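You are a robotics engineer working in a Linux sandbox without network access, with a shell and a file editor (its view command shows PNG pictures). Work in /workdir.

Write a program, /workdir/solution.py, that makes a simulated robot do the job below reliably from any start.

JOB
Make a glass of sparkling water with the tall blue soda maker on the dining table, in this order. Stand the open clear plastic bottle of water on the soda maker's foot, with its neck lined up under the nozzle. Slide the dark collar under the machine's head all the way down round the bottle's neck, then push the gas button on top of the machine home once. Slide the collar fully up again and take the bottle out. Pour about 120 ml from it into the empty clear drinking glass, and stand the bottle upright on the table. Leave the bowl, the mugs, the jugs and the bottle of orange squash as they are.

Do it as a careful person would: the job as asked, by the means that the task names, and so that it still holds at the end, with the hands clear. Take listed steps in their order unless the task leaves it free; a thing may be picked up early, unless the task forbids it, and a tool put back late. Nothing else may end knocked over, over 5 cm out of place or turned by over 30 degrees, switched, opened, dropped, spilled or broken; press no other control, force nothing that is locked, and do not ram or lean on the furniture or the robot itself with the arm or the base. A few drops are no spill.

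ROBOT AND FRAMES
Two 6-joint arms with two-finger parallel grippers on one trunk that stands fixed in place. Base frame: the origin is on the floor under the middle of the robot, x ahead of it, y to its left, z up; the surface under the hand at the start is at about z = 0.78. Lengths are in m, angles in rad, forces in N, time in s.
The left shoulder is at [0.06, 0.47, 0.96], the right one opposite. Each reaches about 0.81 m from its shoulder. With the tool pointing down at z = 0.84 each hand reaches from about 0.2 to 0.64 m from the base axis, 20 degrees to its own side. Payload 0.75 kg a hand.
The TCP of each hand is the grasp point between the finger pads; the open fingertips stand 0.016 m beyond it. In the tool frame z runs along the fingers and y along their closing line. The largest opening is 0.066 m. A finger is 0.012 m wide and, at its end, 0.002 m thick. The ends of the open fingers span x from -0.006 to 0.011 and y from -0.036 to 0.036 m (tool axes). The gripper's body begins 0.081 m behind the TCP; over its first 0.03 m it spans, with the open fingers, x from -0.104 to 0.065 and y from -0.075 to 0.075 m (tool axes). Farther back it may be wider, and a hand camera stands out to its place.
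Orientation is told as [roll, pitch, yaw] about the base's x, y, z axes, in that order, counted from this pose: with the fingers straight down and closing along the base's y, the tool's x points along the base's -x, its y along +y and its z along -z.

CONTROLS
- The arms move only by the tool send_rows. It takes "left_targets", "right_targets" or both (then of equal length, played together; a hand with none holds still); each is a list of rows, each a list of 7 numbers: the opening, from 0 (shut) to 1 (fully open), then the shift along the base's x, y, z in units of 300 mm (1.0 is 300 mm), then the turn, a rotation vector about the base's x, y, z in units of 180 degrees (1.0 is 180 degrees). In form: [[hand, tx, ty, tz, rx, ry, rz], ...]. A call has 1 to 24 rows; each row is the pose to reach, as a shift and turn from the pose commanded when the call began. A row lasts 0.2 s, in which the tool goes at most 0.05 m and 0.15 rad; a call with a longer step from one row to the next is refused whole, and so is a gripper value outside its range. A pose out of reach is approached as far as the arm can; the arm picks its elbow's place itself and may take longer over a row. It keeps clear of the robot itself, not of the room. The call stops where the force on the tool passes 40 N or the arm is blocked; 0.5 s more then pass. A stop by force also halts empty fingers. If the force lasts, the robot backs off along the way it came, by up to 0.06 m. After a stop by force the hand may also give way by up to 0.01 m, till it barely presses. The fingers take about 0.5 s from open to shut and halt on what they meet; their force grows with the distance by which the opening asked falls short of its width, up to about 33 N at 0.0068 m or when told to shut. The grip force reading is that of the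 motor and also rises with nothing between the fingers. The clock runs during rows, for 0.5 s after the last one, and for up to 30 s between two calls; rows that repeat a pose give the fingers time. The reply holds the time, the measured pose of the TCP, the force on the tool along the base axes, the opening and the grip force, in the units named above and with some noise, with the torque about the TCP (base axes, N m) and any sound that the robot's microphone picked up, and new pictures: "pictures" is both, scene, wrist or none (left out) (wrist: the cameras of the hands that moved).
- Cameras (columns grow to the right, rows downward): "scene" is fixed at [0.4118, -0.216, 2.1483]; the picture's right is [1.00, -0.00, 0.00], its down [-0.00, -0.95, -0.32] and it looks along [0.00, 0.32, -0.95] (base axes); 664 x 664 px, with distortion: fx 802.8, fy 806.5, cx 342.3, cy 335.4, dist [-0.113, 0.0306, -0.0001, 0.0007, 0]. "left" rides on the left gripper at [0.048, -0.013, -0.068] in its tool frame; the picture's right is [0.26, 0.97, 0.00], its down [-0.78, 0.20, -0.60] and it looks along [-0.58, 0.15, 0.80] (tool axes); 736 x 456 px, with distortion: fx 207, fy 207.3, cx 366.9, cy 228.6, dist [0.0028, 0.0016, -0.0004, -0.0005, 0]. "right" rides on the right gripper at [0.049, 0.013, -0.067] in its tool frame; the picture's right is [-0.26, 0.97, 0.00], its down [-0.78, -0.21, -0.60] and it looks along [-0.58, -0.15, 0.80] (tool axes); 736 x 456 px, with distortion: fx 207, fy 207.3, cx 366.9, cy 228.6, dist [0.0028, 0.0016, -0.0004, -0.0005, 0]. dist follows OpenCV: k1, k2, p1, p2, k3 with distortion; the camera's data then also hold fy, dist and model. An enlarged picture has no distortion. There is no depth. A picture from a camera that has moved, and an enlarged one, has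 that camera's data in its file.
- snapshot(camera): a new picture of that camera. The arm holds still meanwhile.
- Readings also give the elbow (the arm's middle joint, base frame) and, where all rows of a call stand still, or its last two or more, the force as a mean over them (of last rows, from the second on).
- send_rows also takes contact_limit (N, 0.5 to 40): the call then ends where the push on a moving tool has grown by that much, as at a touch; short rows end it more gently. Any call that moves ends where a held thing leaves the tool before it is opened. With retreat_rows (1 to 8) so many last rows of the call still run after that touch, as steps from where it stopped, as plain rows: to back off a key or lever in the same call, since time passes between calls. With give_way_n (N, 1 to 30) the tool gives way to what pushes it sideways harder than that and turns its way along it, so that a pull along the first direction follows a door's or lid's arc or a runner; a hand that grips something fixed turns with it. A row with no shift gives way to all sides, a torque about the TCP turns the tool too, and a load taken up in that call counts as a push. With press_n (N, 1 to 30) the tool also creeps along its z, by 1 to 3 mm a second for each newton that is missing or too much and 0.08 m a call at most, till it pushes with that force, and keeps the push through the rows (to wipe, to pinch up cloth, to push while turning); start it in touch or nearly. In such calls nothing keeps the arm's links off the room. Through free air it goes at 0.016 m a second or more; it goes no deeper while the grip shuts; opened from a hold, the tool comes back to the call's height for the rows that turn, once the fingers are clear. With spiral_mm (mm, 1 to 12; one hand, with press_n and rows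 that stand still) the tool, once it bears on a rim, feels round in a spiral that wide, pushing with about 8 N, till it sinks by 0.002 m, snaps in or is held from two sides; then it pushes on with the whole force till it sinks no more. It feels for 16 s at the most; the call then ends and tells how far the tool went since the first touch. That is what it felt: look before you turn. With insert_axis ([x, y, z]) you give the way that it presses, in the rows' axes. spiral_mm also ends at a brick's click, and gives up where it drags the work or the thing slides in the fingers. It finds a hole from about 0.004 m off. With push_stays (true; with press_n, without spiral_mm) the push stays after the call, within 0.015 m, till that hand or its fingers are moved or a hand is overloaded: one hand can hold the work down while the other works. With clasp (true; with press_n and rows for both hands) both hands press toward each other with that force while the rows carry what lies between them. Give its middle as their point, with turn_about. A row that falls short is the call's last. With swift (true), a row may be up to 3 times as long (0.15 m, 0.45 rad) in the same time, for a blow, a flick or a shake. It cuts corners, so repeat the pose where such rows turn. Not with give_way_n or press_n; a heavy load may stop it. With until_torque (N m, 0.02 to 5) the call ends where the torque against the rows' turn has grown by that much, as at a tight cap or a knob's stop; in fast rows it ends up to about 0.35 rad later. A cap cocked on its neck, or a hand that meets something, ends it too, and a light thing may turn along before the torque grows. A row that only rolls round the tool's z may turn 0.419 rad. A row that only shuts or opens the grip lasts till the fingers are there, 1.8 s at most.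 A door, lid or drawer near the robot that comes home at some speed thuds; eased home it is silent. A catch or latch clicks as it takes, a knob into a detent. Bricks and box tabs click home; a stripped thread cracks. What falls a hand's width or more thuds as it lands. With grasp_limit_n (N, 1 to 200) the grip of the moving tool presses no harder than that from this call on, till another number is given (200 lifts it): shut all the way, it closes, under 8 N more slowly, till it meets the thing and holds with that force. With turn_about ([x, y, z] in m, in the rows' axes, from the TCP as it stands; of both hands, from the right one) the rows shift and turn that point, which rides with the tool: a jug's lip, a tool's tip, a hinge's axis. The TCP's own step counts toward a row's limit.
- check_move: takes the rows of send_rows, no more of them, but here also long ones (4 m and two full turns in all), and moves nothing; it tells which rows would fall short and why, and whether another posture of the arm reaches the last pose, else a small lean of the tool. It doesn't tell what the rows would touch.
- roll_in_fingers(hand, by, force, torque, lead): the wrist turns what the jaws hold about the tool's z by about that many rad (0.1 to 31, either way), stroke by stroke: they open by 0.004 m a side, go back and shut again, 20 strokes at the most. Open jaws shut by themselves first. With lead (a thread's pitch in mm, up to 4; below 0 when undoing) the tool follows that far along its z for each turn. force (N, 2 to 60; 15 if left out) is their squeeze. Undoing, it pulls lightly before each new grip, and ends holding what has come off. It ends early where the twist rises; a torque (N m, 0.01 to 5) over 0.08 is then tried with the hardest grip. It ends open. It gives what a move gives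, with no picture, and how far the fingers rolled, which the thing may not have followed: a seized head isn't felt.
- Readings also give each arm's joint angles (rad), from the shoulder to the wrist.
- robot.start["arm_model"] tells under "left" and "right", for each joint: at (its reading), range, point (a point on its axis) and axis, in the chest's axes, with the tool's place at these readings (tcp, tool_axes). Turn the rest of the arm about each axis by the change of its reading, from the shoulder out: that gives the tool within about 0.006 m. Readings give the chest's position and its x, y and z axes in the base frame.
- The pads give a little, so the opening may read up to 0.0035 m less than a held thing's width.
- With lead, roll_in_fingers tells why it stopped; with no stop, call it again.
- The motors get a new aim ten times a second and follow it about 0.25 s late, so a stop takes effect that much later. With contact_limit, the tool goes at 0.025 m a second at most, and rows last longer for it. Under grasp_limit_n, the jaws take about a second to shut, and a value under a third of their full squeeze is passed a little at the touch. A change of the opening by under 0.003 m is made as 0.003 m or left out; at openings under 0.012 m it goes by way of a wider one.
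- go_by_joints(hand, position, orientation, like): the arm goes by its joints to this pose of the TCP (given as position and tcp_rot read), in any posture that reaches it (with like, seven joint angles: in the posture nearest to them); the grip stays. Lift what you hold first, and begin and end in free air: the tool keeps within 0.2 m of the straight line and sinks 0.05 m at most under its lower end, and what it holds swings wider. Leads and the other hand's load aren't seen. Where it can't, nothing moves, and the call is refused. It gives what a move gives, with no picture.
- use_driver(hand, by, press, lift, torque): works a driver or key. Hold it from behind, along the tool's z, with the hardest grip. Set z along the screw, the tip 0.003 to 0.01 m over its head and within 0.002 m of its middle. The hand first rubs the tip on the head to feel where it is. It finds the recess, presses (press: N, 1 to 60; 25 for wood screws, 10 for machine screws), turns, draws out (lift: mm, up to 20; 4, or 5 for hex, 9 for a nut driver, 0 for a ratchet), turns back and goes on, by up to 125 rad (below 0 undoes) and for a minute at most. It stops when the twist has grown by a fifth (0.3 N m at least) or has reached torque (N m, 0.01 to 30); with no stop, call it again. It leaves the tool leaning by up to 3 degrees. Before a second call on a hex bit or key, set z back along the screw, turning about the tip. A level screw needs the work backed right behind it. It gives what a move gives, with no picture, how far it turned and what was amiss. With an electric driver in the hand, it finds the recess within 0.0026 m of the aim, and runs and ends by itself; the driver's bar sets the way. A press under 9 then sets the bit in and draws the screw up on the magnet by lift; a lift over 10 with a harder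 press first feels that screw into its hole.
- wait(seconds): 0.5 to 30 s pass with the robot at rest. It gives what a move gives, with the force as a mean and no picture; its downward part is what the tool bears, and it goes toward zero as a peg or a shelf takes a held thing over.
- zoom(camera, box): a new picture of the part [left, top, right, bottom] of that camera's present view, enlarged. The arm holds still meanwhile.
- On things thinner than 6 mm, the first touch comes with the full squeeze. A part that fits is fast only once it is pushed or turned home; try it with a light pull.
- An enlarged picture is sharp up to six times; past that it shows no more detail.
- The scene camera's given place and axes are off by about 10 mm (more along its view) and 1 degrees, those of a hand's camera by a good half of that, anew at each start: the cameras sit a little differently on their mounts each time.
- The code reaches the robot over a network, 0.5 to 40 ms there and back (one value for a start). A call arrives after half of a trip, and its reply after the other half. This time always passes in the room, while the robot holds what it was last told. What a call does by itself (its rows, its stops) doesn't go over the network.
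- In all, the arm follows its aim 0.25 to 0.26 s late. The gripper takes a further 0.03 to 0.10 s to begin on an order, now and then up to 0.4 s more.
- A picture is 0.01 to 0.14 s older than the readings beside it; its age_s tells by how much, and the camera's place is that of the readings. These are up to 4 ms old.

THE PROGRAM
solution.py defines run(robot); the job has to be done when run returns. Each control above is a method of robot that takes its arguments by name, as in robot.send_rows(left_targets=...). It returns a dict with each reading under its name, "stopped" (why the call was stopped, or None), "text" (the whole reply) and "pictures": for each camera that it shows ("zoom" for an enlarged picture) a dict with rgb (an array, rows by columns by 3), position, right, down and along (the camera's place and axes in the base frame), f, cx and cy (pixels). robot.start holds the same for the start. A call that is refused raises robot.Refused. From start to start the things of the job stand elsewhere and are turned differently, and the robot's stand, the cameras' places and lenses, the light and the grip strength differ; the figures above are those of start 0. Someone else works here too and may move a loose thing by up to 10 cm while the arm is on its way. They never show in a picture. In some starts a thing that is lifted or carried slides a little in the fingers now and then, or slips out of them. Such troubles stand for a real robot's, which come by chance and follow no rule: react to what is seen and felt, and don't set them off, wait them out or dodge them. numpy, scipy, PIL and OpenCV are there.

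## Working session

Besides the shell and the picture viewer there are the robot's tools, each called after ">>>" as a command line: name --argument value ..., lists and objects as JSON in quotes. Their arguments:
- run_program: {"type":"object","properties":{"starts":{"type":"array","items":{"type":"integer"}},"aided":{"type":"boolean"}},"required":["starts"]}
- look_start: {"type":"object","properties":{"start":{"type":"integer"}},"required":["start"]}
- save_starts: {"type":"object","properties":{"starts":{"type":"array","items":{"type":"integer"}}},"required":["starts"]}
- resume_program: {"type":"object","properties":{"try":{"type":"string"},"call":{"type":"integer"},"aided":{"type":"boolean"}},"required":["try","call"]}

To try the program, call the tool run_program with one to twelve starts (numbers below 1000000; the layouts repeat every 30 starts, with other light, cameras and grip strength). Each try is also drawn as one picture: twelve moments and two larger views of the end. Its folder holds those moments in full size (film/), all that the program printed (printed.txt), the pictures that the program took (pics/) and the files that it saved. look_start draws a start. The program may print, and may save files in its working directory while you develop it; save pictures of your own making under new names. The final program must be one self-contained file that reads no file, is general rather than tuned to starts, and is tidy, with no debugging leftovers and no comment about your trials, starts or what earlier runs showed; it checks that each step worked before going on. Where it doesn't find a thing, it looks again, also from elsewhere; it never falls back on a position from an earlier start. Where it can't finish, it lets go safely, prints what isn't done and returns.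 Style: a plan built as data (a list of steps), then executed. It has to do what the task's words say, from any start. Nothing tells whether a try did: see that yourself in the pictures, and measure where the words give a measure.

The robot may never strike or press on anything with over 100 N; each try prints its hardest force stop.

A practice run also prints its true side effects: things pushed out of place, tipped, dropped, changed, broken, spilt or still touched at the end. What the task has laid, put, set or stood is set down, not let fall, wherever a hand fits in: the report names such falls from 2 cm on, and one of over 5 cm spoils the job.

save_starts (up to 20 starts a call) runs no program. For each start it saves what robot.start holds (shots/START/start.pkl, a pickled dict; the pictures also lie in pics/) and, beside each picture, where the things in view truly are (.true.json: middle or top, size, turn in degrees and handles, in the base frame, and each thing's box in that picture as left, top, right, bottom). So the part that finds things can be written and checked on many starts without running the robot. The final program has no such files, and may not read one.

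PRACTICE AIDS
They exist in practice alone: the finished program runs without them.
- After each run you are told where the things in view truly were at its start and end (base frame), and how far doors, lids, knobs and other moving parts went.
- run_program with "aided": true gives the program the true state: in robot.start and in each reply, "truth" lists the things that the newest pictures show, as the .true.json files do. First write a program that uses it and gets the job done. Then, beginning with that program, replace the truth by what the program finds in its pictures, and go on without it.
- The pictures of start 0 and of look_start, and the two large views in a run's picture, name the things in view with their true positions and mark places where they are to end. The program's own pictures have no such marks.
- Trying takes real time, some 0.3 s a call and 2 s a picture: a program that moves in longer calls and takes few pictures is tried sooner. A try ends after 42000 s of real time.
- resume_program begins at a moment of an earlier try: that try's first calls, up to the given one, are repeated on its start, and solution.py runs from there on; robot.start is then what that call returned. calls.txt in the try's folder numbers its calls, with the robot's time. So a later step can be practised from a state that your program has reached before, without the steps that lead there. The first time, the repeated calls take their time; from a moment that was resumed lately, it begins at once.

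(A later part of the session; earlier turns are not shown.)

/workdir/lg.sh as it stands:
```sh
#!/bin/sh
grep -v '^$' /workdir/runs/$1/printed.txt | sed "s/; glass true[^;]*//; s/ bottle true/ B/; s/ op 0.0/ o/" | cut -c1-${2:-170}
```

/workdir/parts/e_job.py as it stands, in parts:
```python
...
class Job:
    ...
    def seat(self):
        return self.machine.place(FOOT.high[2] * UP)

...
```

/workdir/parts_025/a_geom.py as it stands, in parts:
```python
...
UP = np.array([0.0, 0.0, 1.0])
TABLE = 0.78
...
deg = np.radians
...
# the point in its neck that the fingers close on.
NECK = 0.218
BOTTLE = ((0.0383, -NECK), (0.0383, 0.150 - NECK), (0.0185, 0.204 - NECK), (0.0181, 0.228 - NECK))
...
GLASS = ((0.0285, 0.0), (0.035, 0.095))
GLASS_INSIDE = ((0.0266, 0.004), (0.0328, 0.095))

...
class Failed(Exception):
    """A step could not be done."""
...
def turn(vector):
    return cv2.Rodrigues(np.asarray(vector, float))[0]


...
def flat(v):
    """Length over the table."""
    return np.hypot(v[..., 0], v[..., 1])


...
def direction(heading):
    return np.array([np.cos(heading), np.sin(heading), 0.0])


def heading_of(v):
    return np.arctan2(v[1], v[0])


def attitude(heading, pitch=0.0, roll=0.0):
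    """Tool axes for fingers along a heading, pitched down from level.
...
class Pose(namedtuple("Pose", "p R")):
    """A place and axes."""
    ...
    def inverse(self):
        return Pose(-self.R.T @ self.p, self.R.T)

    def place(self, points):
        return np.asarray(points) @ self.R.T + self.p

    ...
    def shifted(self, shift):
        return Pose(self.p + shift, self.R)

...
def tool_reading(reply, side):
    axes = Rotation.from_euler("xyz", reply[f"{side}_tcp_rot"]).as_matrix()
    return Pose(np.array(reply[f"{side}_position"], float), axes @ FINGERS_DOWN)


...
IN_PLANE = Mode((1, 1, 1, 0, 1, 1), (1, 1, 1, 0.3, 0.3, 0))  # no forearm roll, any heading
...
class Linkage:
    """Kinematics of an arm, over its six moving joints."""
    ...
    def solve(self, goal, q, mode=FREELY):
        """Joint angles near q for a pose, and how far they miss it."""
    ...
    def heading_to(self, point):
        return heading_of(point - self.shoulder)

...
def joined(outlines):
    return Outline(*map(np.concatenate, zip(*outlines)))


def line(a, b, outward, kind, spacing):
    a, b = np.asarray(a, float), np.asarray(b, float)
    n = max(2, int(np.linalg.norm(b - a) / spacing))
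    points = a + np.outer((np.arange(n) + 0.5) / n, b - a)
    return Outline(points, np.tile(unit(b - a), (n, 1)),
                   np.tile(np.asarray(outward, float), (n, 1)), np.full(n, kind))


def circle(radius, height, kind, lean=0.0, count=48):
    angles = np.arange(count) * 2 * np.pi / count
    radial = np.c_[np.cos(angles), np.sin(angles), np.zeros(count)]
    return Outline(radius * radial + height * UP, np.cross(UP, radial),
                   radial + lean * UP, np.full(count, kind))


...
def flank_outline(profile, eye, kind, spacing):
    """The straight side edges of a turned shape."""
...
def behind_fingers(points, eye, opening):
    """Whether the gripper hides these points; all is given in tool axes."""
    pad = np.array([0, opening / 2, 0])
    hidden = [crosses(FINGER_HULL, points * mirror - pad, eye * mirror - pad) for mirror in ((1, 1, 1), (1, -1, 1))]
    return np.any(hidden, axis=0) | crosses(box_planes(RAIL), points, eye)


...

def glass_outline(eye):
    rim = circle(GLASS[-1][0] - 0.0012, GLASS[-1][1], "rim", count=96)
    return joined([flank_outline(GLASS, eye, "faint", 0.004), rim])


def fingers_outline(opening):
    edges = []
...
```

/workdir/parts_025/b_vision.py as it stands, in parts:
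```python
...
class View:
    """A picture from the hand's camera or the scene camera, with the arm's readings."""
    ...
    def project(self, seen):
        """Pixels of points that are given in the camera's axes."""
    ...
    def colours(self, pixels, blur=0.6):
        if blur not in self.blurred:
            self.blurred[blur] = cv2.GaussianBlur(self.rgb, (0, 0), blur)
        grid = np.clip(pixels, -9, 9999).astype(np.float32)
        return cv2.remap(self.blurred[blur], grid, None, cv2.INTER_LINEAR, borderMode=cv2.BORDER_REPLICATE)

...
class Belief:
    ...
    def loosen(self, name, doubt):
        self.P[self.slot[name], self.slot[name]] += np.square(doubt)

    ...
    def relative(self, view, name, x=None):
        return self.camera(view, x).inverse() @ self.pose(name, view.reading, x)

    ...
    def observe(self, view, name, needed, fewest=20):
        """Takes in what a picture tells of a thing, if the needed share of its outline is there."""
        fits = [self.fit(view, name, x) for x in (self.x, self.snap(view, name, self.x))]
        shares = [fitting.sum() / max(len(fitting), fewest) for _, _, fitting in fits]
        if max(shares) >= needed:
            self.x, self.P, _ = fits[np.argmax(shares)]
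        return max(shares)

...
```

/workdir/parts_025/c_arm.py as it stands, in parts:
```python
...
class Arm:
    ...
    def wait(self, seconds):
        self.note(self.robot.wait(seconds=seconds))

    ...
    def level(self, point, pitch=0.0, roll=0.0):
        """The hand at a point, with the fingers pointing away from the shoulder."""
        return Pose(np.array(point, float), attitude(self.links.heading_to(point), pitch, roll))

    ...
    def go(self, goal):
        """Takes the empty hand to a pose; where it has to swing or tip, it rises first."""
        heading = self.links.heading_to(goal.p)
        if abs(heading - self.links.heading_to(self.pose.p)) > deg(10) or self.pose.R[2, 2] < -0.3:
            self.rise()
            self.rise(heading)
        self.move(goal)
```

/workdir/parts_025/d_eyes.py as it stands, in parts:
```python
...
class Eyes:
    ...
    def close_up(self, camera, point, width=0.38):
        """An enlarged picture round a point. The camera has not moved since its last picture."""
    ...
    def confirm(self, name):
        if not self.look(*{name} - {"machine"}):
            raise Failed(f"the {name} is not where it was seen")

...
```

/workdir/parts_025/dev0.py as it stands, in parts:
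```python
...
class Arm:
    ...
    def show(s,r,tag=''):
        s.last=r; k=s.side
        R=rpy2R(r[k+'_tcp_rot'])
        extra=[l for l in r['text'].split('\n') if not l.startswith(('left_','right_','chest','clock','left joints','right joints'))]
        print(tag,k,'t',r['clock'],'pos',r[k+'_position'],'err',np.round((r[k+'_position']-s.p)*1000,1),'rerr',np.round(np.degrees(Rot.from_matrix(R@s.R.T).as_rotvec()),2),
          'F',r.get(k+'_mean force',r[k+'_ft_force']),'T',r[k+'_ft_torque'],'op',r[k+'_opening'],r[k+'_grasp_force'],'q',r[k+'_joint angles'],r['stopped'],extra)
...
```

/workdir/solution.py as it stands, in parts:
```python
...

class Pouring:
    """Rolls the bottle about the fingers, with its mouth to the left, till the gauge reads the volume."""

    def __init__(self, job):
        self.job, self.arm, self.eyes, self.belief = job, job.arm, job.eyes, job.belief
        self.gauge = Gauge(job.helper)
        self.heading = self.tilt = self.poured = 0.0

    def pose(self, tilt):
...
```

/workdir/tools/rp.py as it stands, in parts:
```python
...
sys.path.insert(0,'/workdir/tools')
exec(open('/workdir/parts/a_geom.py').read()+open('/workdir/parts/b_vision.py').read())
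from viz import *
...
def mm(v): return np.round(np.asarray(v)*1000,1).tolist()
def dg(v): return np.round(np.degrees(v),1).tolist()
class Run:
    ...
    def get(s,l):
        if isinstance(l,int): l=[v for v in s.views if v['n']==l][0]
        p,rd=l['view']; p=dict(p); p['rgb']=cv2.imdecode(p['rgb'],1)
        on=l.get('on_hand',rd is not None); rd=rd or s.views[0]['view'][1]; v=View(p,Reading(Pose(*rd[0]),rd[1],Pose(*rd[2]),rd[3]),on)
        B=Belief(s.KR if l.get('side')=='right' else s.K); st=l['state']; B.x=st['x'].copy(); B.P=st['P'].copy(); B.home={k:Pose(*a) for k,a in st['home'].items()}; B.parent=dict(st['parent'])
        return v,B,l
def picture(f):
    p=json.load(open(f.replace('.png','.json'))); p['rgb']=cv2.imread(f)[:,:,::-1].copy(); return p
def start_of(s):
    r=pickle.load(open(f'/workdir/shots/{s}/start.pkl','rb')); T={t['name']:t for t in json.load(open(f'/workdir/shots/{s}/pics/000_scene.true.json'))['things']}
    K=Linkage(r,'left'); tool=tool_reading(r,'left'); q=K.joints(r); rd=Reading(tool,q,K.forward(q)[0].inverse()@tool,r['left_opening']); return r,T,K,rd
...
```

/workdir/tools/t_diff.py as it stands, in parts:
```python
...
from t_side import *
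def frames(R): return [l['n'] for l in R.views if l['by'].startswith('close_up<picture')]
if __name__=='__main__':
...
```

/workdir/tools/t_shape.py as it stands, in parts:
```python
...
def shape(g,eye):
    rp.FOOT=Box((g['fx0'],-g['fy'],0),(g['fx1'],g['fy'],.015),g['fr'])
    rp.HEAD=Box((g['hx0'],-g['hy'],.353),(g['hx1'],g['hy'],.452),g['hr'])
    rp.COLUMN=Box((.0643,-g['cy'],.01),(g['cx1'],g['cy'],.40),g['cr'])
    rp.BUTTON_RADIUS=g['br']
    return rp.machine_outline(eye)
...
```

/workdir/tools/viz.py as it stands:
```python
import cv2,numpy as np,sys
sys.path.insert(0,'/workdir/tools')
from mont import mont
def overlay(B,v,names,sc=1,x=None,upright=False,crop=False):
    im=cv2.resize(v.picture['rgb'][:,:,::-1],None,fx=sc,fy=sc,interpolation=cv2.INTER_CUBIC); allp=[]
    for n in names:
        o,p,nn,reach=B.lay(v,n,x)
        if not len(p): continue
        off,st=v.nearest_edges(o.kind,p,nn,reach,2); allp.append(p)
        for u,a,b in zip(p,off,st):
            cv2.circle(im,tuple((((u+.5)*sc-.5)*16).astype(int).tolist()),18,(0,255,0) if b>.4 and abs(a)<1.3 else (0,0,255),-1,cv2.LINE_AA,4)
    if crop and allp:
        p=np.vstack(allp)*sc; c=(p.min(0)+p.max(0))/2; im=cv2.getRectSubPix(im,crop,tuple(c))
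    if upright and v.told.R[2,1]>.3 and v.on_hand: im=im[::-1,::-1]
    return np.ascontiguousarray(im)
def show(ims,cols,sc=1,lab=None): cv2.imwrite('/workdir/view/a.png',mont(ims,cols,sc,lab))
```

```bash
cd /workdir; python3 - <<'E'
import sys; sys.path.insert(0,'tools')
from rp import *
def pose(glass,heading,tilt):
    ahead,left=direction(heading),direction(heading+np.pi/2); axes=turn(-tilt*ahead)@attitude(heading)
    height=max(0.157,0.213*np.cos(tilt)+0.043*np.sin(tilt)+.025)
    return Pose(glass-(0.022+0.115*max(0,1-tilt/deg(65)))*left+height*UP,axes)
for s in range(30):
    r,T,K,rd=start_of(s); KR=Linkage(r,'right')
    g=np.array(T['juice glass']['centre']); g[2]=TABLE
    sp=np.array([.26,g[1]-.45,TABLE+.21]); phi=heading_of(sp-g); h=phi+deg(116)
    hand=Pose(sp,attitude(KR.heading_to(sp),deg(20)))
    p=r['pictures']['right']; t0=tool_reading(r,'right'); v=View(p,None,True); cam=hand@t0.inverse()@v.told
    pts=np.array([g+z*UP+u*direction(phi+np.pi/2) for z in (-.02,.1) for u in (-.05,.05)]); px=v.project(cam.inverse().place(pts))
    hid=behind_fingers(hand.inverse().place(pts),hand.inverse().place(cam.p),.066)
    p0=pose(g,h,0)
    q=K.solve(Pose(p0.p,attitude(K.heading_to(p0.p))),np.array([.3,-.3,2.5,0,-.7,0]),IN_PLANE)[0]; q0=q; m=9; ms=0; jump=0
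    for t in deg(np.arange(0,101,5)):
        q1,miss=K.solve(pose(g,h,t),q); jump=max(jump,np.abs(q1-q).max()*(t>0)); q=q1; m=min(m,np.abs(q[:,None]-K.limits).min()); ms=max(ms,miss)
        if t==0: qa=q
    print(s,np.round(g[:2],2),'hd',dg(h),'off',dg(h-K.heading_to(g)),'px',px.min(0).round(),px.max(0).round(),hid.sum(),'elev',dg(np.arctan2(cam.p[2]-TABLE-.05,flat(cam.p-g))),f'{m:.2f}/{ms*1000:.0f}/{jump:.2f}',np.round(qa[3:],1),np.round(q,1),'p0',np.round(p0.p[:2],2))
E
```

```text
0 [0.52 0.45] hd -4.1 off -1.4 px [320.  83.] [369. 143.] 0 elev 12.9 0.60/0/0.12 [ 0.6 -1.  -0.3] [ 0.1  0.4  2.4  0.  -1.2  1.7] p0 [0.51 0.31]
1 [0.44 0.34] hd 4.5 off 22.9 px [366.  55.] [419. 128.] 0 elev 13.8 0.46/0/0.15 [ 1.2 -1.2 -0.7] [ 0.7  0.3  2.5  0.8 -1.4  1.5] p0 [0.45 0.21]
2 [0.34 0.34] hd 16.2 off 40.9 px [406.  25.] [465. 114.] 0 elev 14.6 0.30/0/0.16 [ 1.5 -1.5 -0.8] [ 1.1  0.3  2.6  1.4 -1.5  1.5] p0 [0.38 0.21]
3 [0.38 0.35] hd 10.8 off 30.8 px [385.  41.] [441. 121.] 0 elev 14.3 0.37/0/0.16 [ 1.4 -1.4 -0.7] [ 0.9  0.3  2.6  1.1 -1.5  1.5] p0 [0.41 0.22]
4 [0.49 0.39] hd -1.5 off 9.5 px [338.  74.] [388. 137.] 0 elev 13.3 0.56/0/0.13 [ 0.9 -1.1 -0.5] [ 0.4  0.3  2.5  0.4 -1.3  1.6] p0 [0.49 0.25]
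5 [0.36 0.3 ] hd 13.3 off 42.5 px [407.  26.] [466. 115.] 0 elev 14.5 0.33/0/0.15 [ 1.5 -1.5 -0.8] [ 1.1  0.4  2.4  1.4 -1.5  1.4] p0 [0.39 0.17]
6 [0.39 0.24] hd 9.8 off 45.0 px [418.  21.] [478. 111.] 0 elev 14.4 0.39/0/0.15 [ 1.4 -1.4 -0.9] [ 1.1  0.5  2.2  1.3 -1.4  1.3] p0 [0.41 0.1 ]
7 [0.34 0.46] hd 16.4 off 18.1 px [384.  39.] [440. 121.] 0 elev 14.5 0.19/0/0.19 [ 1.3 -1.4 -0.6] [ 0.8  0.2  2.9  1.  -1.6  1.8] p0 [0.37 0.33]
8 [0.34 0.46] hd 16.5 off 18.4 px [384.  38.] [441. 120.] 0 elev 14.6 0.19/0/0.19 [ 1.4 -1.4 -0.6] [ 0.8  0.2  2.9  1.1 -1.6  1.8] p0 [0.37 0.33]
9 [0.39 0.39] hd 9.7 off 22.6 px [372.  49.] [427. 125.] 0 elev 14.2 0.37/0/0.16 [ 1.3 -1.3 -0.7] [ 0.8  0.3  2.7  0.9 -1.5  1.6] p0 [0.41 0.26]
10 [0.44 0.41] hd 3.8 off 12.4 px [350.  64.] [402. 133.] 0 elev 13.8 0.45/0/0.14 [ 1.  -1.2 -0.6] [ 0.5  0.3  2.6  0.5 -1.4  1.6] p0 [0.45 0.28]
11 [0.42 0.41] hd 6.0 off 15.2 px [357.  60.] [410. 131.] 0 elev 13.9 0.41/0/0.15 [ 1.1 -1.2 -0.6] [ 0.5  0.3  2.7  0.7 -1.4  1.6] p0 [0.44 0.27]
12 [0.41 0.4 ] hd 7.2 off 19.1 px [364.  55.] [418. 128.] 0 elev 14.0 0.40/0/0.15 [ 1.2 -1.3 -0.6] [ 0.7  0.3  2.7  0.8 -1.4  1.6] p0 [0.43 0.26]
13 [0.35 0.44] hd 14.7 off 21.6 px [383.  41.] [439. 121.] 0 elev 14.5 0.27/0/0.18 [ 1.3 -1.4 -0.6] [ 0.8  0.2  2.8  1.1 -1.5  1.7] p0 [0.38 0.3 ]
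14 [0.34 0.26] hd 15.5 off 52.2 px [431.   7.] [494. 106.] 0 elev 14.8 0.28/0/0.15 [ 1.5 -1.5 -0.9] [ 1.2  0.4  2.3  1.5 -1.5  1.3] p0 [0.38 0.13]
15 [0.33 0.35] hd 17.7 off 42.1 px [410.  21.] [471. 112.] 0 elev 14.7 0.28/0/0.16 [ 1.5 -1.5 -0.8] [ 1.2  0.3  2.6  1.5 -1.6  1.5] p0 [0.37 0.22]
16 [0.41 0.32] hd 7.9 off 31.0 px [383.  45.] [437. 123.] 0 elev 14.1 0.41/0/0.15 [ 1.3 -1.3 -0.8] [ 0.9  0.3  2.5  1.1 -1.4  1.5] p0 [0.43 0.19]
17 [0.43 0.34] hd 5.2 off 24.7 px [370.  54.] [423. 127.] 0 elev 13.9 0.46/0/0.15 [ 1.2 -1.2 -0.7] [ 0.8  0.3  2.5  0.9 -1.4  1.5] p0 [0.44 0.2 ]
18 [0.38 0.38] hd 11.3 off 27.8 px [381.  43.] [437. 122.] 0 elev 14.4 0.35/0/0.16 [ 1.3 -1.4 -0.7] [ 0.9  0.3  2.7  1.1 -1.5  1.6] p0 [0.4  0.24]
19 [0.53 0.43] hd -4.8 off 0.2 px [321.  83.] [370. 143.] 0 elev 12.9 0.62/0/0.12 [ 0.6 -1.  -0.4] [ 0.2  0.4  2.4  0.1 -1.2  1.7] p0 [0.52 0.29]
20 [0.49 0.4 ] hd -1.3 off 8.3 px [337.  74.] [387. 137.] 0 elev 13.3 0.55/0/0.13 [ 0.8 -1.  -0.5] [ 0.4  0.3  2.5  0.4 -1.3  1.6] p0 [0.49 0.26]
21 [0.52 0.36] hd -4.5 off 8.6 px [335.  78.] [383. 139.] 0 elev 13.0 0.64/0/0.13 [ 0.8 -1.  -0.5] [ 0.4  0.4  2.3  0.4 -1.2  1.6] p0 [0.51 0.23]
22 [0.44 0.33] hd 4.7 off 25.3 px [370.  54.] [423. 127.] 0 elev 13.9 0.47/0/0.15 [ 1.2 -1.2 -0.7] [ 0.8  0.3  2.5  0.9 -1.4  1.5] p0 [0.45 0.19]
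23 [0.45 0.42] hd 3.5 off 11.7 px [349.  64.] [400. 133.] 0 elev 13.8 0.45/0/0.14 [ 1.  -1.2 -0.6] [ 0.4  0.3  2.6  0.5 -1.4  1.6] p0 [0.45 0.28]
24 [0.52 0.4 ] hd -3.6 off 5.2 px [329.  78.] [379. 140.] 0 elev 13.0 0.60/0/0.12 [ 0.7 -1.  -0.5] [ 0.3  0.4  2.4  0.3 -1.2  1.7] p0 [0.51 0.26]
25 [0.48 0.33] hd -0.5 off 17.4 px [353.  66.] [403. 133.] 0 elev 13.4 0.56/0/0.14 [ 1.  -1.1 -0.7] [ 0.6  0.4  2.4  0.6 -1.3  1.5] p0 [0.48 0.2 ]
26 [0.48 0.32] hd 0.0 off 19.3 px [357.  64.] [407. 132.] 0 elev 13.5 0.56/0/0.14 [ 1.1 -1.1 -0.7] [ 0.7  0.4  2.4  0.7 -1.3  1.5] p0 [0.48 0.19]
27 [0.45 0.44] hd 2.8 off 6.7 px [342.  68.] [394. 135.] 0 elev 13.6 0.45/0/0.13 [ 0.9 -1.1 -0.5] [ 0.3  0.3  2.6  0.3 -1.4  1.7] p0 [0.46 0.31]
28 [0.44 0.35] hd 3.7 off 20.7 px [362.  59.] [414. 130.] 0 elev 13.8 0.48/0/0.14 [ 1.1 -1.2 -0.7] [ 0.7  0.3  2.5  0.8 -1.4  1.5] p0 [0.45 0.22]
29 [0.54 0.39] hd -6.2 off 2.9 px [323.  83.] [371. 143.] 0 elev 12.8 0.67/0/0.12 [ 0.7 -0.9 -0.4] [ 0.3  0.4  2.3  0.2 -1.2  1.7] p0 [0.53 0.26]
```

```bash
cd /workdir; python3 - <<'E'
s=open('parts/a_geom.py').read()
s=s.replace("NECK = 0.218","NECK = 0.213")
s=s.replace("GLASS_INSIDE = ((0.0266, 0.004), (0.0328, 0.095))","GLASS_INSIDE = ((0.0266, 0.005), (0.0328, 0.095))")
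s=s.replace('''def glass_outline(eye):
    rim = circle(GLASS[-1][0] - 0.0012, GLASS[-1][1], "rim", count=96)
    return joined([flank_outline(GLASS, eye, "faint", 0.004), rim])
''','''def glass_outline(eye):
    """From above the glass shows its rim; from the side, its mirroring floor."""
    rim = circle(GLASS[-1][0] - 0.0012, GLASS[-1][1], "rim", count=96)
    floor = circle(*GLASS_INSIDE[0], "faint")
    return joined([flank_outline(GLASS, eye, "faint", 0.004), rim if eye[2] > 0.6 * flat(eye) else floor])
''')
open('parts/a_geom.py','w').write(s)
E
cat > tools/t_gfit.py <<'E'
import sys; sys.path.insert(0,'/workdir/tools')
from rp import *
ims=[];lab=[]
for a in sys.argv[2:]:
    run,ns=a.split(':'); R=Run(run)
    for n in ns.split(','):
        v,B,l=R.get(int(n)); p0=B.relative(v,'glass'); t=time.time(); s=B.observe(v,'glass',.3); p1=B.relative(v,'glass')
        print(run,n,round(s,2),mm(p1.p-p0.p),f'{time.time()-t:.1f}s')
        im=overlay(B,v,['glass'],1.5,crop=(380,440),upright=True); ims.append(im); lab.append(f'{run[4:]} {n} {s:.2f}')
show(ims,int(sys.argv[1]),1,lab)
E
python3 tools/t_gfit.py 4 026_start0:79,132,137,187
```

```text
026_start0 79 0.87 [9.9, -3.0, -3.1] 0.1s
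026_start0 132 0.26 [0.0, 0.0, 0.0] 0.1s
026_start0 137 0.31 [0.2, 0.0, -0.4] 0.1s
026_start0 187 0.23 [0.0, 0.0, 0.0] 0.1s
```

View /workdir/view/a.png

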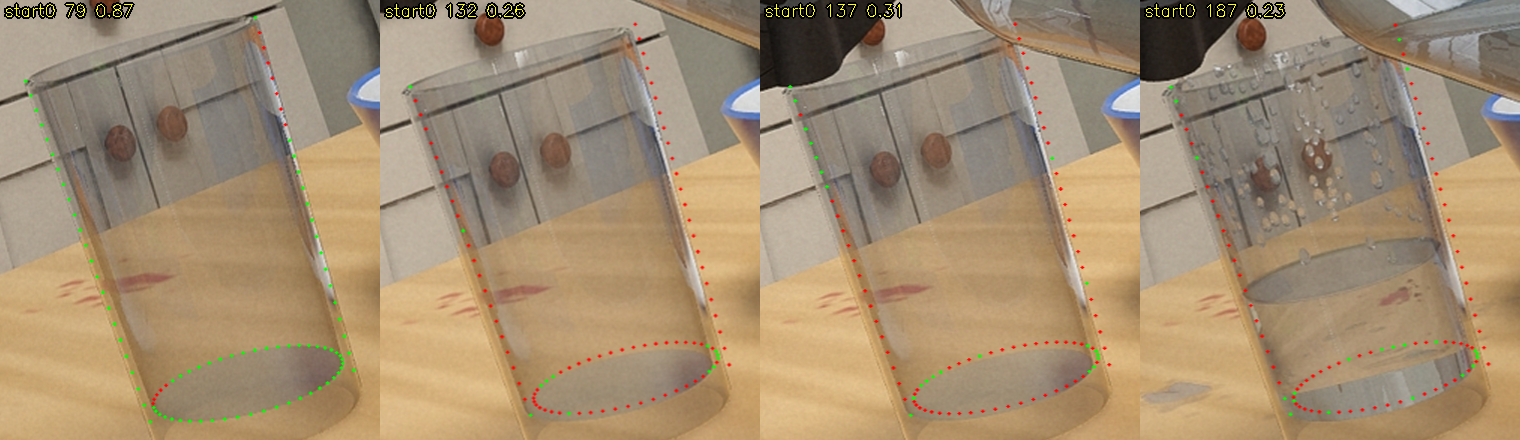

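```bash
cd /workdir; cat > parts/f_pour.py <<'E'


# ---------------------------------------------------------------- pouring

def volume_at(level):
    (r0, z0), (r1, z1) = GLASS_INSIDE
    radius = np.interp(level, (z0, z1), (r0, r1))
    return 1e6 * np.pi / 3 * (level - z0) * (r0 ** 2 + r0 * radius + radius ** 2)


class Gauge:
    """Reads the level in the glass from the side, with the camera of a hand that holds still.

    The level is the height on the far wall up to which the picture differs from
    one that was taken before the water ran.
    """

    STAND = np.array([-0.33, -0.45, 0.21])  # ahead of the nozzle, left of the glass, over the table
    HEIGHTS = np.arange(-0.01, 0.09, 0.0005)

    def __init__(self, job):
        self.job, self.arm, self.eyes, self.belief = job, job.arm, job.eyes, job.belief
        self.before, self.level = None, GLASS_INSIDE[0][1]

    def set_up(self):
        """Takes up its stand, and tells the heading from there to the glass."""
        glass = self.belief.pose("glass").p
        stand = self.STAND + (self.job.seat[0], glass[1], TABLE)
        self.arm.go(self.arm.level(stand, deg(26)))
        self.eyes.confirm("machine")
        return heading_of(glass - stand)

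    def picture(self):
        return self.eyes.close_up(self.arm.side, self.belief.pose("glass").place(0.05 * UP), 0.2)

    def far_wall(self, view):
        """The logarithm of the colours on the far wall, by height and angle."""
        relative = self.belief.relative(view, "glass")
        angles = heading_of(relative.inverse().p) + deg(np.arange(140, 221, 2))
        radii = np.interp(self.HEIGHTS, *np.transpose(GLASS_INSIDE)[::-1])
        points = radii[:, None, None] * [direction(a) for a in angles] + self.HEIGHTS[:, None, None] * UP
        return np.log(view.colours(view.project(relative.place(points)), 1.0) + 20)

    def zero(self):
        """Makes sure of the glass, and takes the picture to compare with."""
        self.arm.wait(0.5)
        self.belief.loosen("joints", 0.01)
        self.eyes.confirm("machine")
        view = self.picture()
        if self.belief.observe(view, "glass", 0.5) < 0.5:
            raise Failed("the glass is not where it was seen")
        self.before = self.far_wall(view)

    def read(self):
        """The volume in the glass."""
        wall, kernel = self.far_wall(self.picture()), np.ones((5, 3), np.uint8)
        wall -= np.median((wall - self.before)[self.HEIGHTS > self.level], axis=0)
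        beyond = wall - np.clip(wall, cv2.erode(self.before, kernel), cv2.dilate(self.before, kernel))
        changed = np.median(np.minimum(np.linalg.norm(beyond, axis=-1), 0.15), axis=1)
        steps = np.convolve(changed, np.repeat((-0.1, 0.1), 10), "same")
        steps *= (self.HEIGHTS > self.level - 0.004) & (self.HEIGHTS < self.level + 0.02)
        self.changed, self.steps = changed, steps
        if steps.max() > 0.015:
            self.level = self.HEIGHTS[steps.argmax()]
        return volume_at(self.level)
E
cat > tools/t_gauge.py <<'E'
import sys; sys.path.insert(0,'/workdir/tools')
from rp import *
src=open('/workdir/parts/f_pour.py').read(); exec(src[:src.index('class Pouring')] if 'class Pouring' in src else src)
rows=[]
for a in sys.argv[1:]:
    run,ref=(a+':').split(':')[:2]; R=Run(run)
    fr=[l for l in R.views if l['by'].startswith('close_up<picture')]
    ref=int(ref) if ref else [l['n'] for l in fr if 'zero' in l['by']][0]
    v,B,l=R.get(ref); B.loosen('joints',.004); s=B.observe(v,'glass',.4)
    G=Gauge.__new__(Gauge); G.belief=B; G.level=GLASS_INSIDE[0][1]; G.before=G.far_wall(v); ims=[]; out=[]
    for l in fr:
        if l['n']<=ref or 'AFTER' in l['by']: continue
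        v,_,_=R.get(l); G.picture=lambda:v; ml=G.read(); out.append(f"{l['n']}:{ml:.0f}({G.steps.max():.3f})")
        w=(np.exp(G.far_wall(v))-20).clip(0,255).astype(np.uint8)[:,:,::-1]; P=np.full((len(w),20,3),255,np.uint8)
        for y,x in enumerate(G.changed): cv2.line(P,(0,y),(int(x*130),y),(0,0,0))
        im=np.ascontiguousarray(np.hstack([w,P])[::-1]); im=cv2.resize(im,None,fx=1,fy=1.5); y=int((G.HEIGHTS[-1]-G.level)/.0005*1.5); cv2.line(im,(30,y),(60,y),(0,0,255)); cv2.putText(im,str(l['n']),(0,10),0,.4,(0,0,255)); ims.append(im)
    print(run,'share',round(s,2),' '.join(out)); rows.append(np.hstack(ims[-26:]))
w=max(r.shape[1] for r in rows); cv2.imwrite('/workdir/view/a.png',np.vstack([np.pad(r,((0,0),(0,w-r.shape[1]),(0,0))) for r in rows]))
E
python3 tools/t_gauge.py 026_start0:132
```

```text
026_start0 share 0.88 136:0(0.000) 137:0(0.000) 139:0(0.000) 141:0(0.000) 143:0(0.000) 145:0(0.000) 147:0(0.000) 149:0(0.000) 151:0(0.000) 153:0(0.000) 155:0(0.000) 157:0(0.000) 159:0(0.000) 161:0(0.000) 163:0(0.000) 165:14(0.016) 167:12(0.025) 169:10(0.098) 171:14(0.107) 173:24(0.129) 175:38(0.128) 177:48(0.127) 179:57(0.099) 181:66(0.102) 183:73(0.126) 185:73(0.142) 187:73(0.141) 191:73(0.143)
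```

View /workdir/view/a.png

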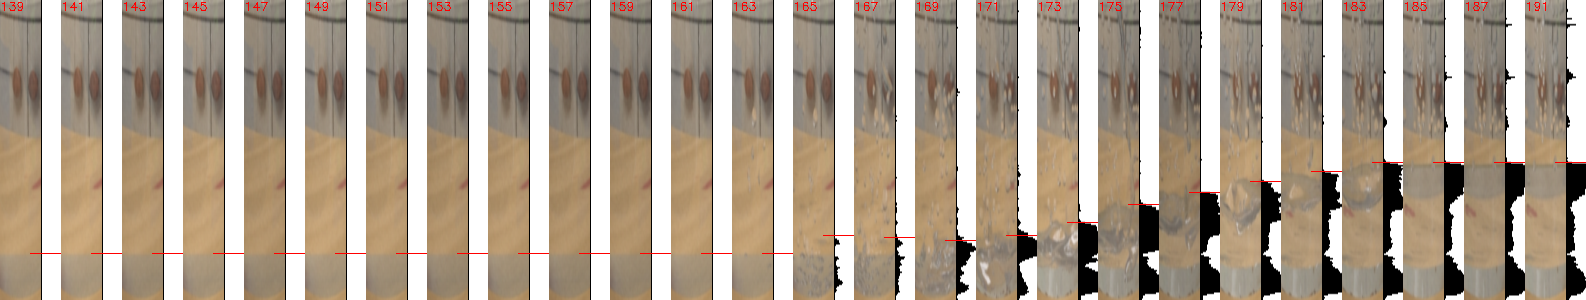

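```bash
cd /workdir; grep -v '^$' runs/025_start10/printed.txt | sed "s/; collar.*//; s/ bottle true/ B/; s/ op 0.0/ o/; s/; glass true.*//" | awk '$1>=68 && $1<=112 || /Try/' | cut -c1-170 | head -60
```

```text
   68 locate ('bottle',) -> 0.0 [0.24, 0.29, 0.22] base [-93.7, -325.1, 0.3] B [-199.0, -199.0, 114.0] tilt 0 err [105.3, -126.0, 0.3]
   70 locate ('bottle',) -> 0.0 [0.1, 0.1, 0.08] base [-93.7, -325.1, 0.3] B [-199.0, -199.0, 114.0] tilt 0 err [105.3, -126.0, 0.3]
   71 locate ('bottle',) -> 1.0 [0.79, 0.25, 0.3] base [-201.3, -207.3, 0.1] B [-199.0, -199.0, 114.0] tilt 0 err [-2.3, -8.2, 0.1]
72 t66 swing<rise<go<reach_neck<pick_up<pour [-216.2, 437.6, 340.9] F[0, 1, 0] pitch 4.3 roll 4.5 o659
73 t69 swing<rise<go<reach_neck<pick_up<pour [-323.7, -17.8, 342.4] F[-2, 6, -1] pitch 4.1 roll 4.2 o659
74 t71 move<go<reach_neck<pick_up<pour [-291.6, -74.7, 215.2] F[-6, 10, 6] pitch 0.4 roll 3.3 o659
75 t72 move<settle<reach_neck<pick_up<pour [-286.8, -72.4, 217.2] F[-1, 0, -7] pitch -0.0 roll 2.7 o659
   76 locate ('bottle',) -> 1.0 [0.79, 0.79, 0.79] base [-201.6, -207.2, 0.1] B [-199.0, -199.0, 114.0] tilt 0 err [-2.6, -8.2, 0.1]
   77 look ('bottle',) -> 1.0 [1.0, 0.51] base [-193.6, -211.9, 0.0] B [-199.0, -199.0, 114.0] tilt 0 err [5.3, -12.9, 0.0]
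78 t75 move<settle<reach_neck<pick_up<pour [-233.4, -152.2, 217.9] F[-8, 11, 4] pitch 0.2 roll 2.7 o659
79 t76 move<settle<reach_neck<pick_up<pour [-232.1, -153.2, 218.6] F[-9, 10, 2] pitch 0.1 roll 2.8 o659
   80 locate ('bottle',) -> 1.0 [0.81, 0.81, 0.81] base [-195.4, -210.0, 0.0] B [-199.0, -199.0, 114.0] tilt 0 err [3.6, -11.0, 0.0]
   81 look ('bottle',) -> 1.0 [0.8, 0.51] base [-189.8, -201.3, 0.1] B [-199.0, -199.0, 114.0] tilt 0 err [9.2, -2.3, 0.1]
82 t78 move<glide<reach_neck<pick_up<pour [-219.4, -171.1, 212.7] F[-10, 12, 2] pitch -0.0 roll 3.1 o659
83 t79 move<glide<reach_neck<pick_up<pour [-204.3, -186.3, 215.1] F[-9, 12, 2] pitch 0.2 roll 3.0 o659
84 t80 move<glide<reach_neck<pick_up<pour [-189.6, -200.3, 219.2] F[-10, 12, 3] pitch 0.1 roll 3.2 o659
   85 look ('bottle',) -> 0.0 [0.25, 0.29] base [-189.8, -201.3, 0.1] B [-199.0, -199.0, 114.0] tilt 0 err [9.2, -2.3, 0.1]
Trying to pour 120 ml into the glass: the bottle is not where it was seen.
86 t82 move<recover [-278.5, -67.8, 217.7] F[7, -11, -8] pitch -0.0 roll 3.2 o659
87 t84 swing<rise<recover [-311.8, -18.4, 331.7] F[3, -2, -12] pitch 5.5 roll 3.0 o659
88 t85 swing<rise<recover [-203.9, 104.2, 331.9] F[3, -3, -11] pitch 5.6 roll 3.1 o659
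   90 look () -> 1.0 [0.65, 0.81] B [-199.0, -199.0, 114.0] tilt 0 err [3.2, 5.1, 0.2]
   91 locate ('bottle',) -> 1.0 [0.81, 0.82, 0.38] base [-198.7, -200.2, 0.2] B [-199.0, -199.0, 114.0] tilt 0 err [0.3, -1.1, 0.2]
92 t87 swing<rise<go<reach_neck<pick_up<pour [-200.9, 117.2, 339.7] F[-11, 3, -6] pitch 4.3 roll 5.1 o659
93 t88 swing<rise<go<reach_neck<pick_up<pour [-317.3, -7.5, 341.6] F[-2, 5, 2] pitch 3.9 roll 5.1 o659
94 t90 move<go<reach_neck<pick_up<pour [-289.9, -67.7, 214.7] F[-5, 10, 7] pitch 0.6 roll 3.2 o659
95 t91 move<settle<reach_neck<pick_up<pour [-282.7, -64.1, 217.2] F[-2, 2, -10] pitch -0.1 roll 2.8 o659
   96 locate ('bottle',) -> 1.0 [0.8, 0.8, 0.8] base [-198.7, -200.2, 0.1] B [-199.0, -199.0, 114.0] tilt 0 err [0.3, -1.2, 0.1]
   97 look ('bottle',) -> 1.0 [1.0, 0.49] base [-199.5, -203.1, 0.2] B [-199.0, -199.0, 114.0] tilt 0 err [-0.5, -4.1, 0.2]
98 t94 move<settle<reach_neck<pick_up<pour [-237.4, -142.7, 218.2] F[-7, 12, 3] pitch 0.0 roll 2.9 o659
99 t95 move<settle<reach_neck<pick_up<pour [-234.9, -143.5, 217.7] F[-9, 12, 4] pitch -0.0 roll 3.0 o659
   100 locate ('bottle',) -> 1.0 [0.79, 0.79, 0.79] base [-198.7, -200.3, 0.1] B [-199.0, -199.0, 114.0] tilt 0 err [0.3, -1.2, 0.1]
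   101 look ('bottle',) -> 1.0 [0.85, 0.38] base [-197.6, -199.5, 0.1] B [-199.0, -199.0, 114.0] tilt 0 err [1.3, -0.4, 0.1]
102 t97 move<glide<reach_neck<pick_up<pour [-223.3, -161.4, 217.0] F[-8, 12, 3] pitch 0.1 roll 3.1 o659
103 t98 move<glide<reach_neck<pick_up<pour [-209.4, -180.3, 217.0] F[-10, 12, 3] pitch -0.2 roll 3.6 o659
104 t99 move<glide<reach_neck<pick_up<pour [-196.8, -198.9, 217.7] F[-9, 13, 3] pitch 0.3 roll 3.3 o659
   105 look ('bottle',) -> 0.0 [0.05, 0.24] base [-197.6, -199.5, 0.1] B [-199.0, -199.0, 114.0] tilt 0 err [1.3, -0.4, 0.1]
Trying to pour 120 ml into the glass: the bottle is not where it was seen.
106 t102 move<recover [-278.8, -63.1, 214.4] F[6, -13, -8] pitch 0.9 roll 2.5 o659
107 t103 swing<rise<recover [-312.7, -8.6, 331.2] F[1, -3, -10] pitch 5.6 roll 4.4 o659
108 t104 swing<rise<recover [-199.8, 110.6, 332.3] F[0, -1, -10] pitch 5.6 roll 4.2 o659
   110 look () -> 1.0 [0.65, 0.71] B [-199.0, -199.0, 114.0] tilt 0 err [1.1, -0.7, 0.2]
   111 locate ('bottle',) -> 1.0 [0.81, 0.82, 0.82] base [-198.7, -200.3, 0.1] B [-199.0, -199.0, 114.0] tilt 0 err [0.2, -1.2, 0.1]
112 t106 swing<rise<go<reach_neck<pick_up<pour [-202.9, 110.5, 346.2] F[-1, 4, 8] pitch 3.5 roll 4.6 o659
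Trying to pour 120 ml into the glass: the bottle is not where it was seen.
Trying to pour 120 ml into the glass: the bottle is not where it was seen.
```

```bash
cd /workdir; python3 tools/rp.py 025_start10 2 1.1 73 77 81 85; python3 - <<'E'
import sys; sys.path.insert(0,'/workdir/tools')
from rp import *
R=Run('025_start10'); print([(l['n'],l['by'][:22],l['on_hand']) for l in R.views if 60<l['n']<112])
E
```

```text
[(64, 'look<let_go<set_down<f', True), (68, 'close_up<locate<find<f', False), (69, 'views<find<fetch<reach', False), (70, 'close_up<locate<find<f', False), (71, 'close_up<locate<find<f', False), (76, 'close_up<locate<reach_', False), (77, 'look<reach_neck<pick_u', True), (80, 'close_up<locate<reach_', False), (81, 'look<reach_neck<pick_u', True), (85, 'look<confirm<reach_nec', True), (89, 'close_up<recheck_machi', False), (90, 'look<recover', True), (91, 'close_up<locate<find<r', False), (96, 'close_up<locate<reach_', False), (97, 'look<reach_neck<pick_u', True), (100, 'close_up<locate<reach_', False), (101, 'look<reach_neck<pick_u', True), (105, 'look<confirm<reach_nec', True), (109, 'close_up<recheck_machi', False), (110, 'look<recover', True), (111, 'close_up<locate<find<r', False)]Traceback (most recent call last):
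  File "/workdir/tools/rp.py", line 27, in <module>
    v,B,l=R.get(int(n)); names=[t for t in l['tag'] if t in B.home]
          ~~~~~^^^^^^^^
  File "/workdir/tools/rp.py", line 14, in get
    if isinstance(l,int): l=[v for v in s.views if v['n']==l][0]
                            ~~~~~~~~~~~~~~~~~~~~~~~~~~~~~~~~~^^^
IndexError: list index out of range
```

```bash
cd /workdir; python3 - <<'E'
s=open('tools/rp.py').read()
s=s.replace("        return v,B,l\n","        if 'bottle' in B.home and int(s.dir.split('/')[-1][:3])<27: h=B.home['bottle']; B.home['bottle']=h.shifted(h.R[:,2]*(NECK-.218))\n        return v,B,l\n")
open('tools/rp.py','w').write(s)
E
python3 tools/rp.py 025_start10 2 1.1 77 81 97 101 105 85
```

```text
(no output)
```

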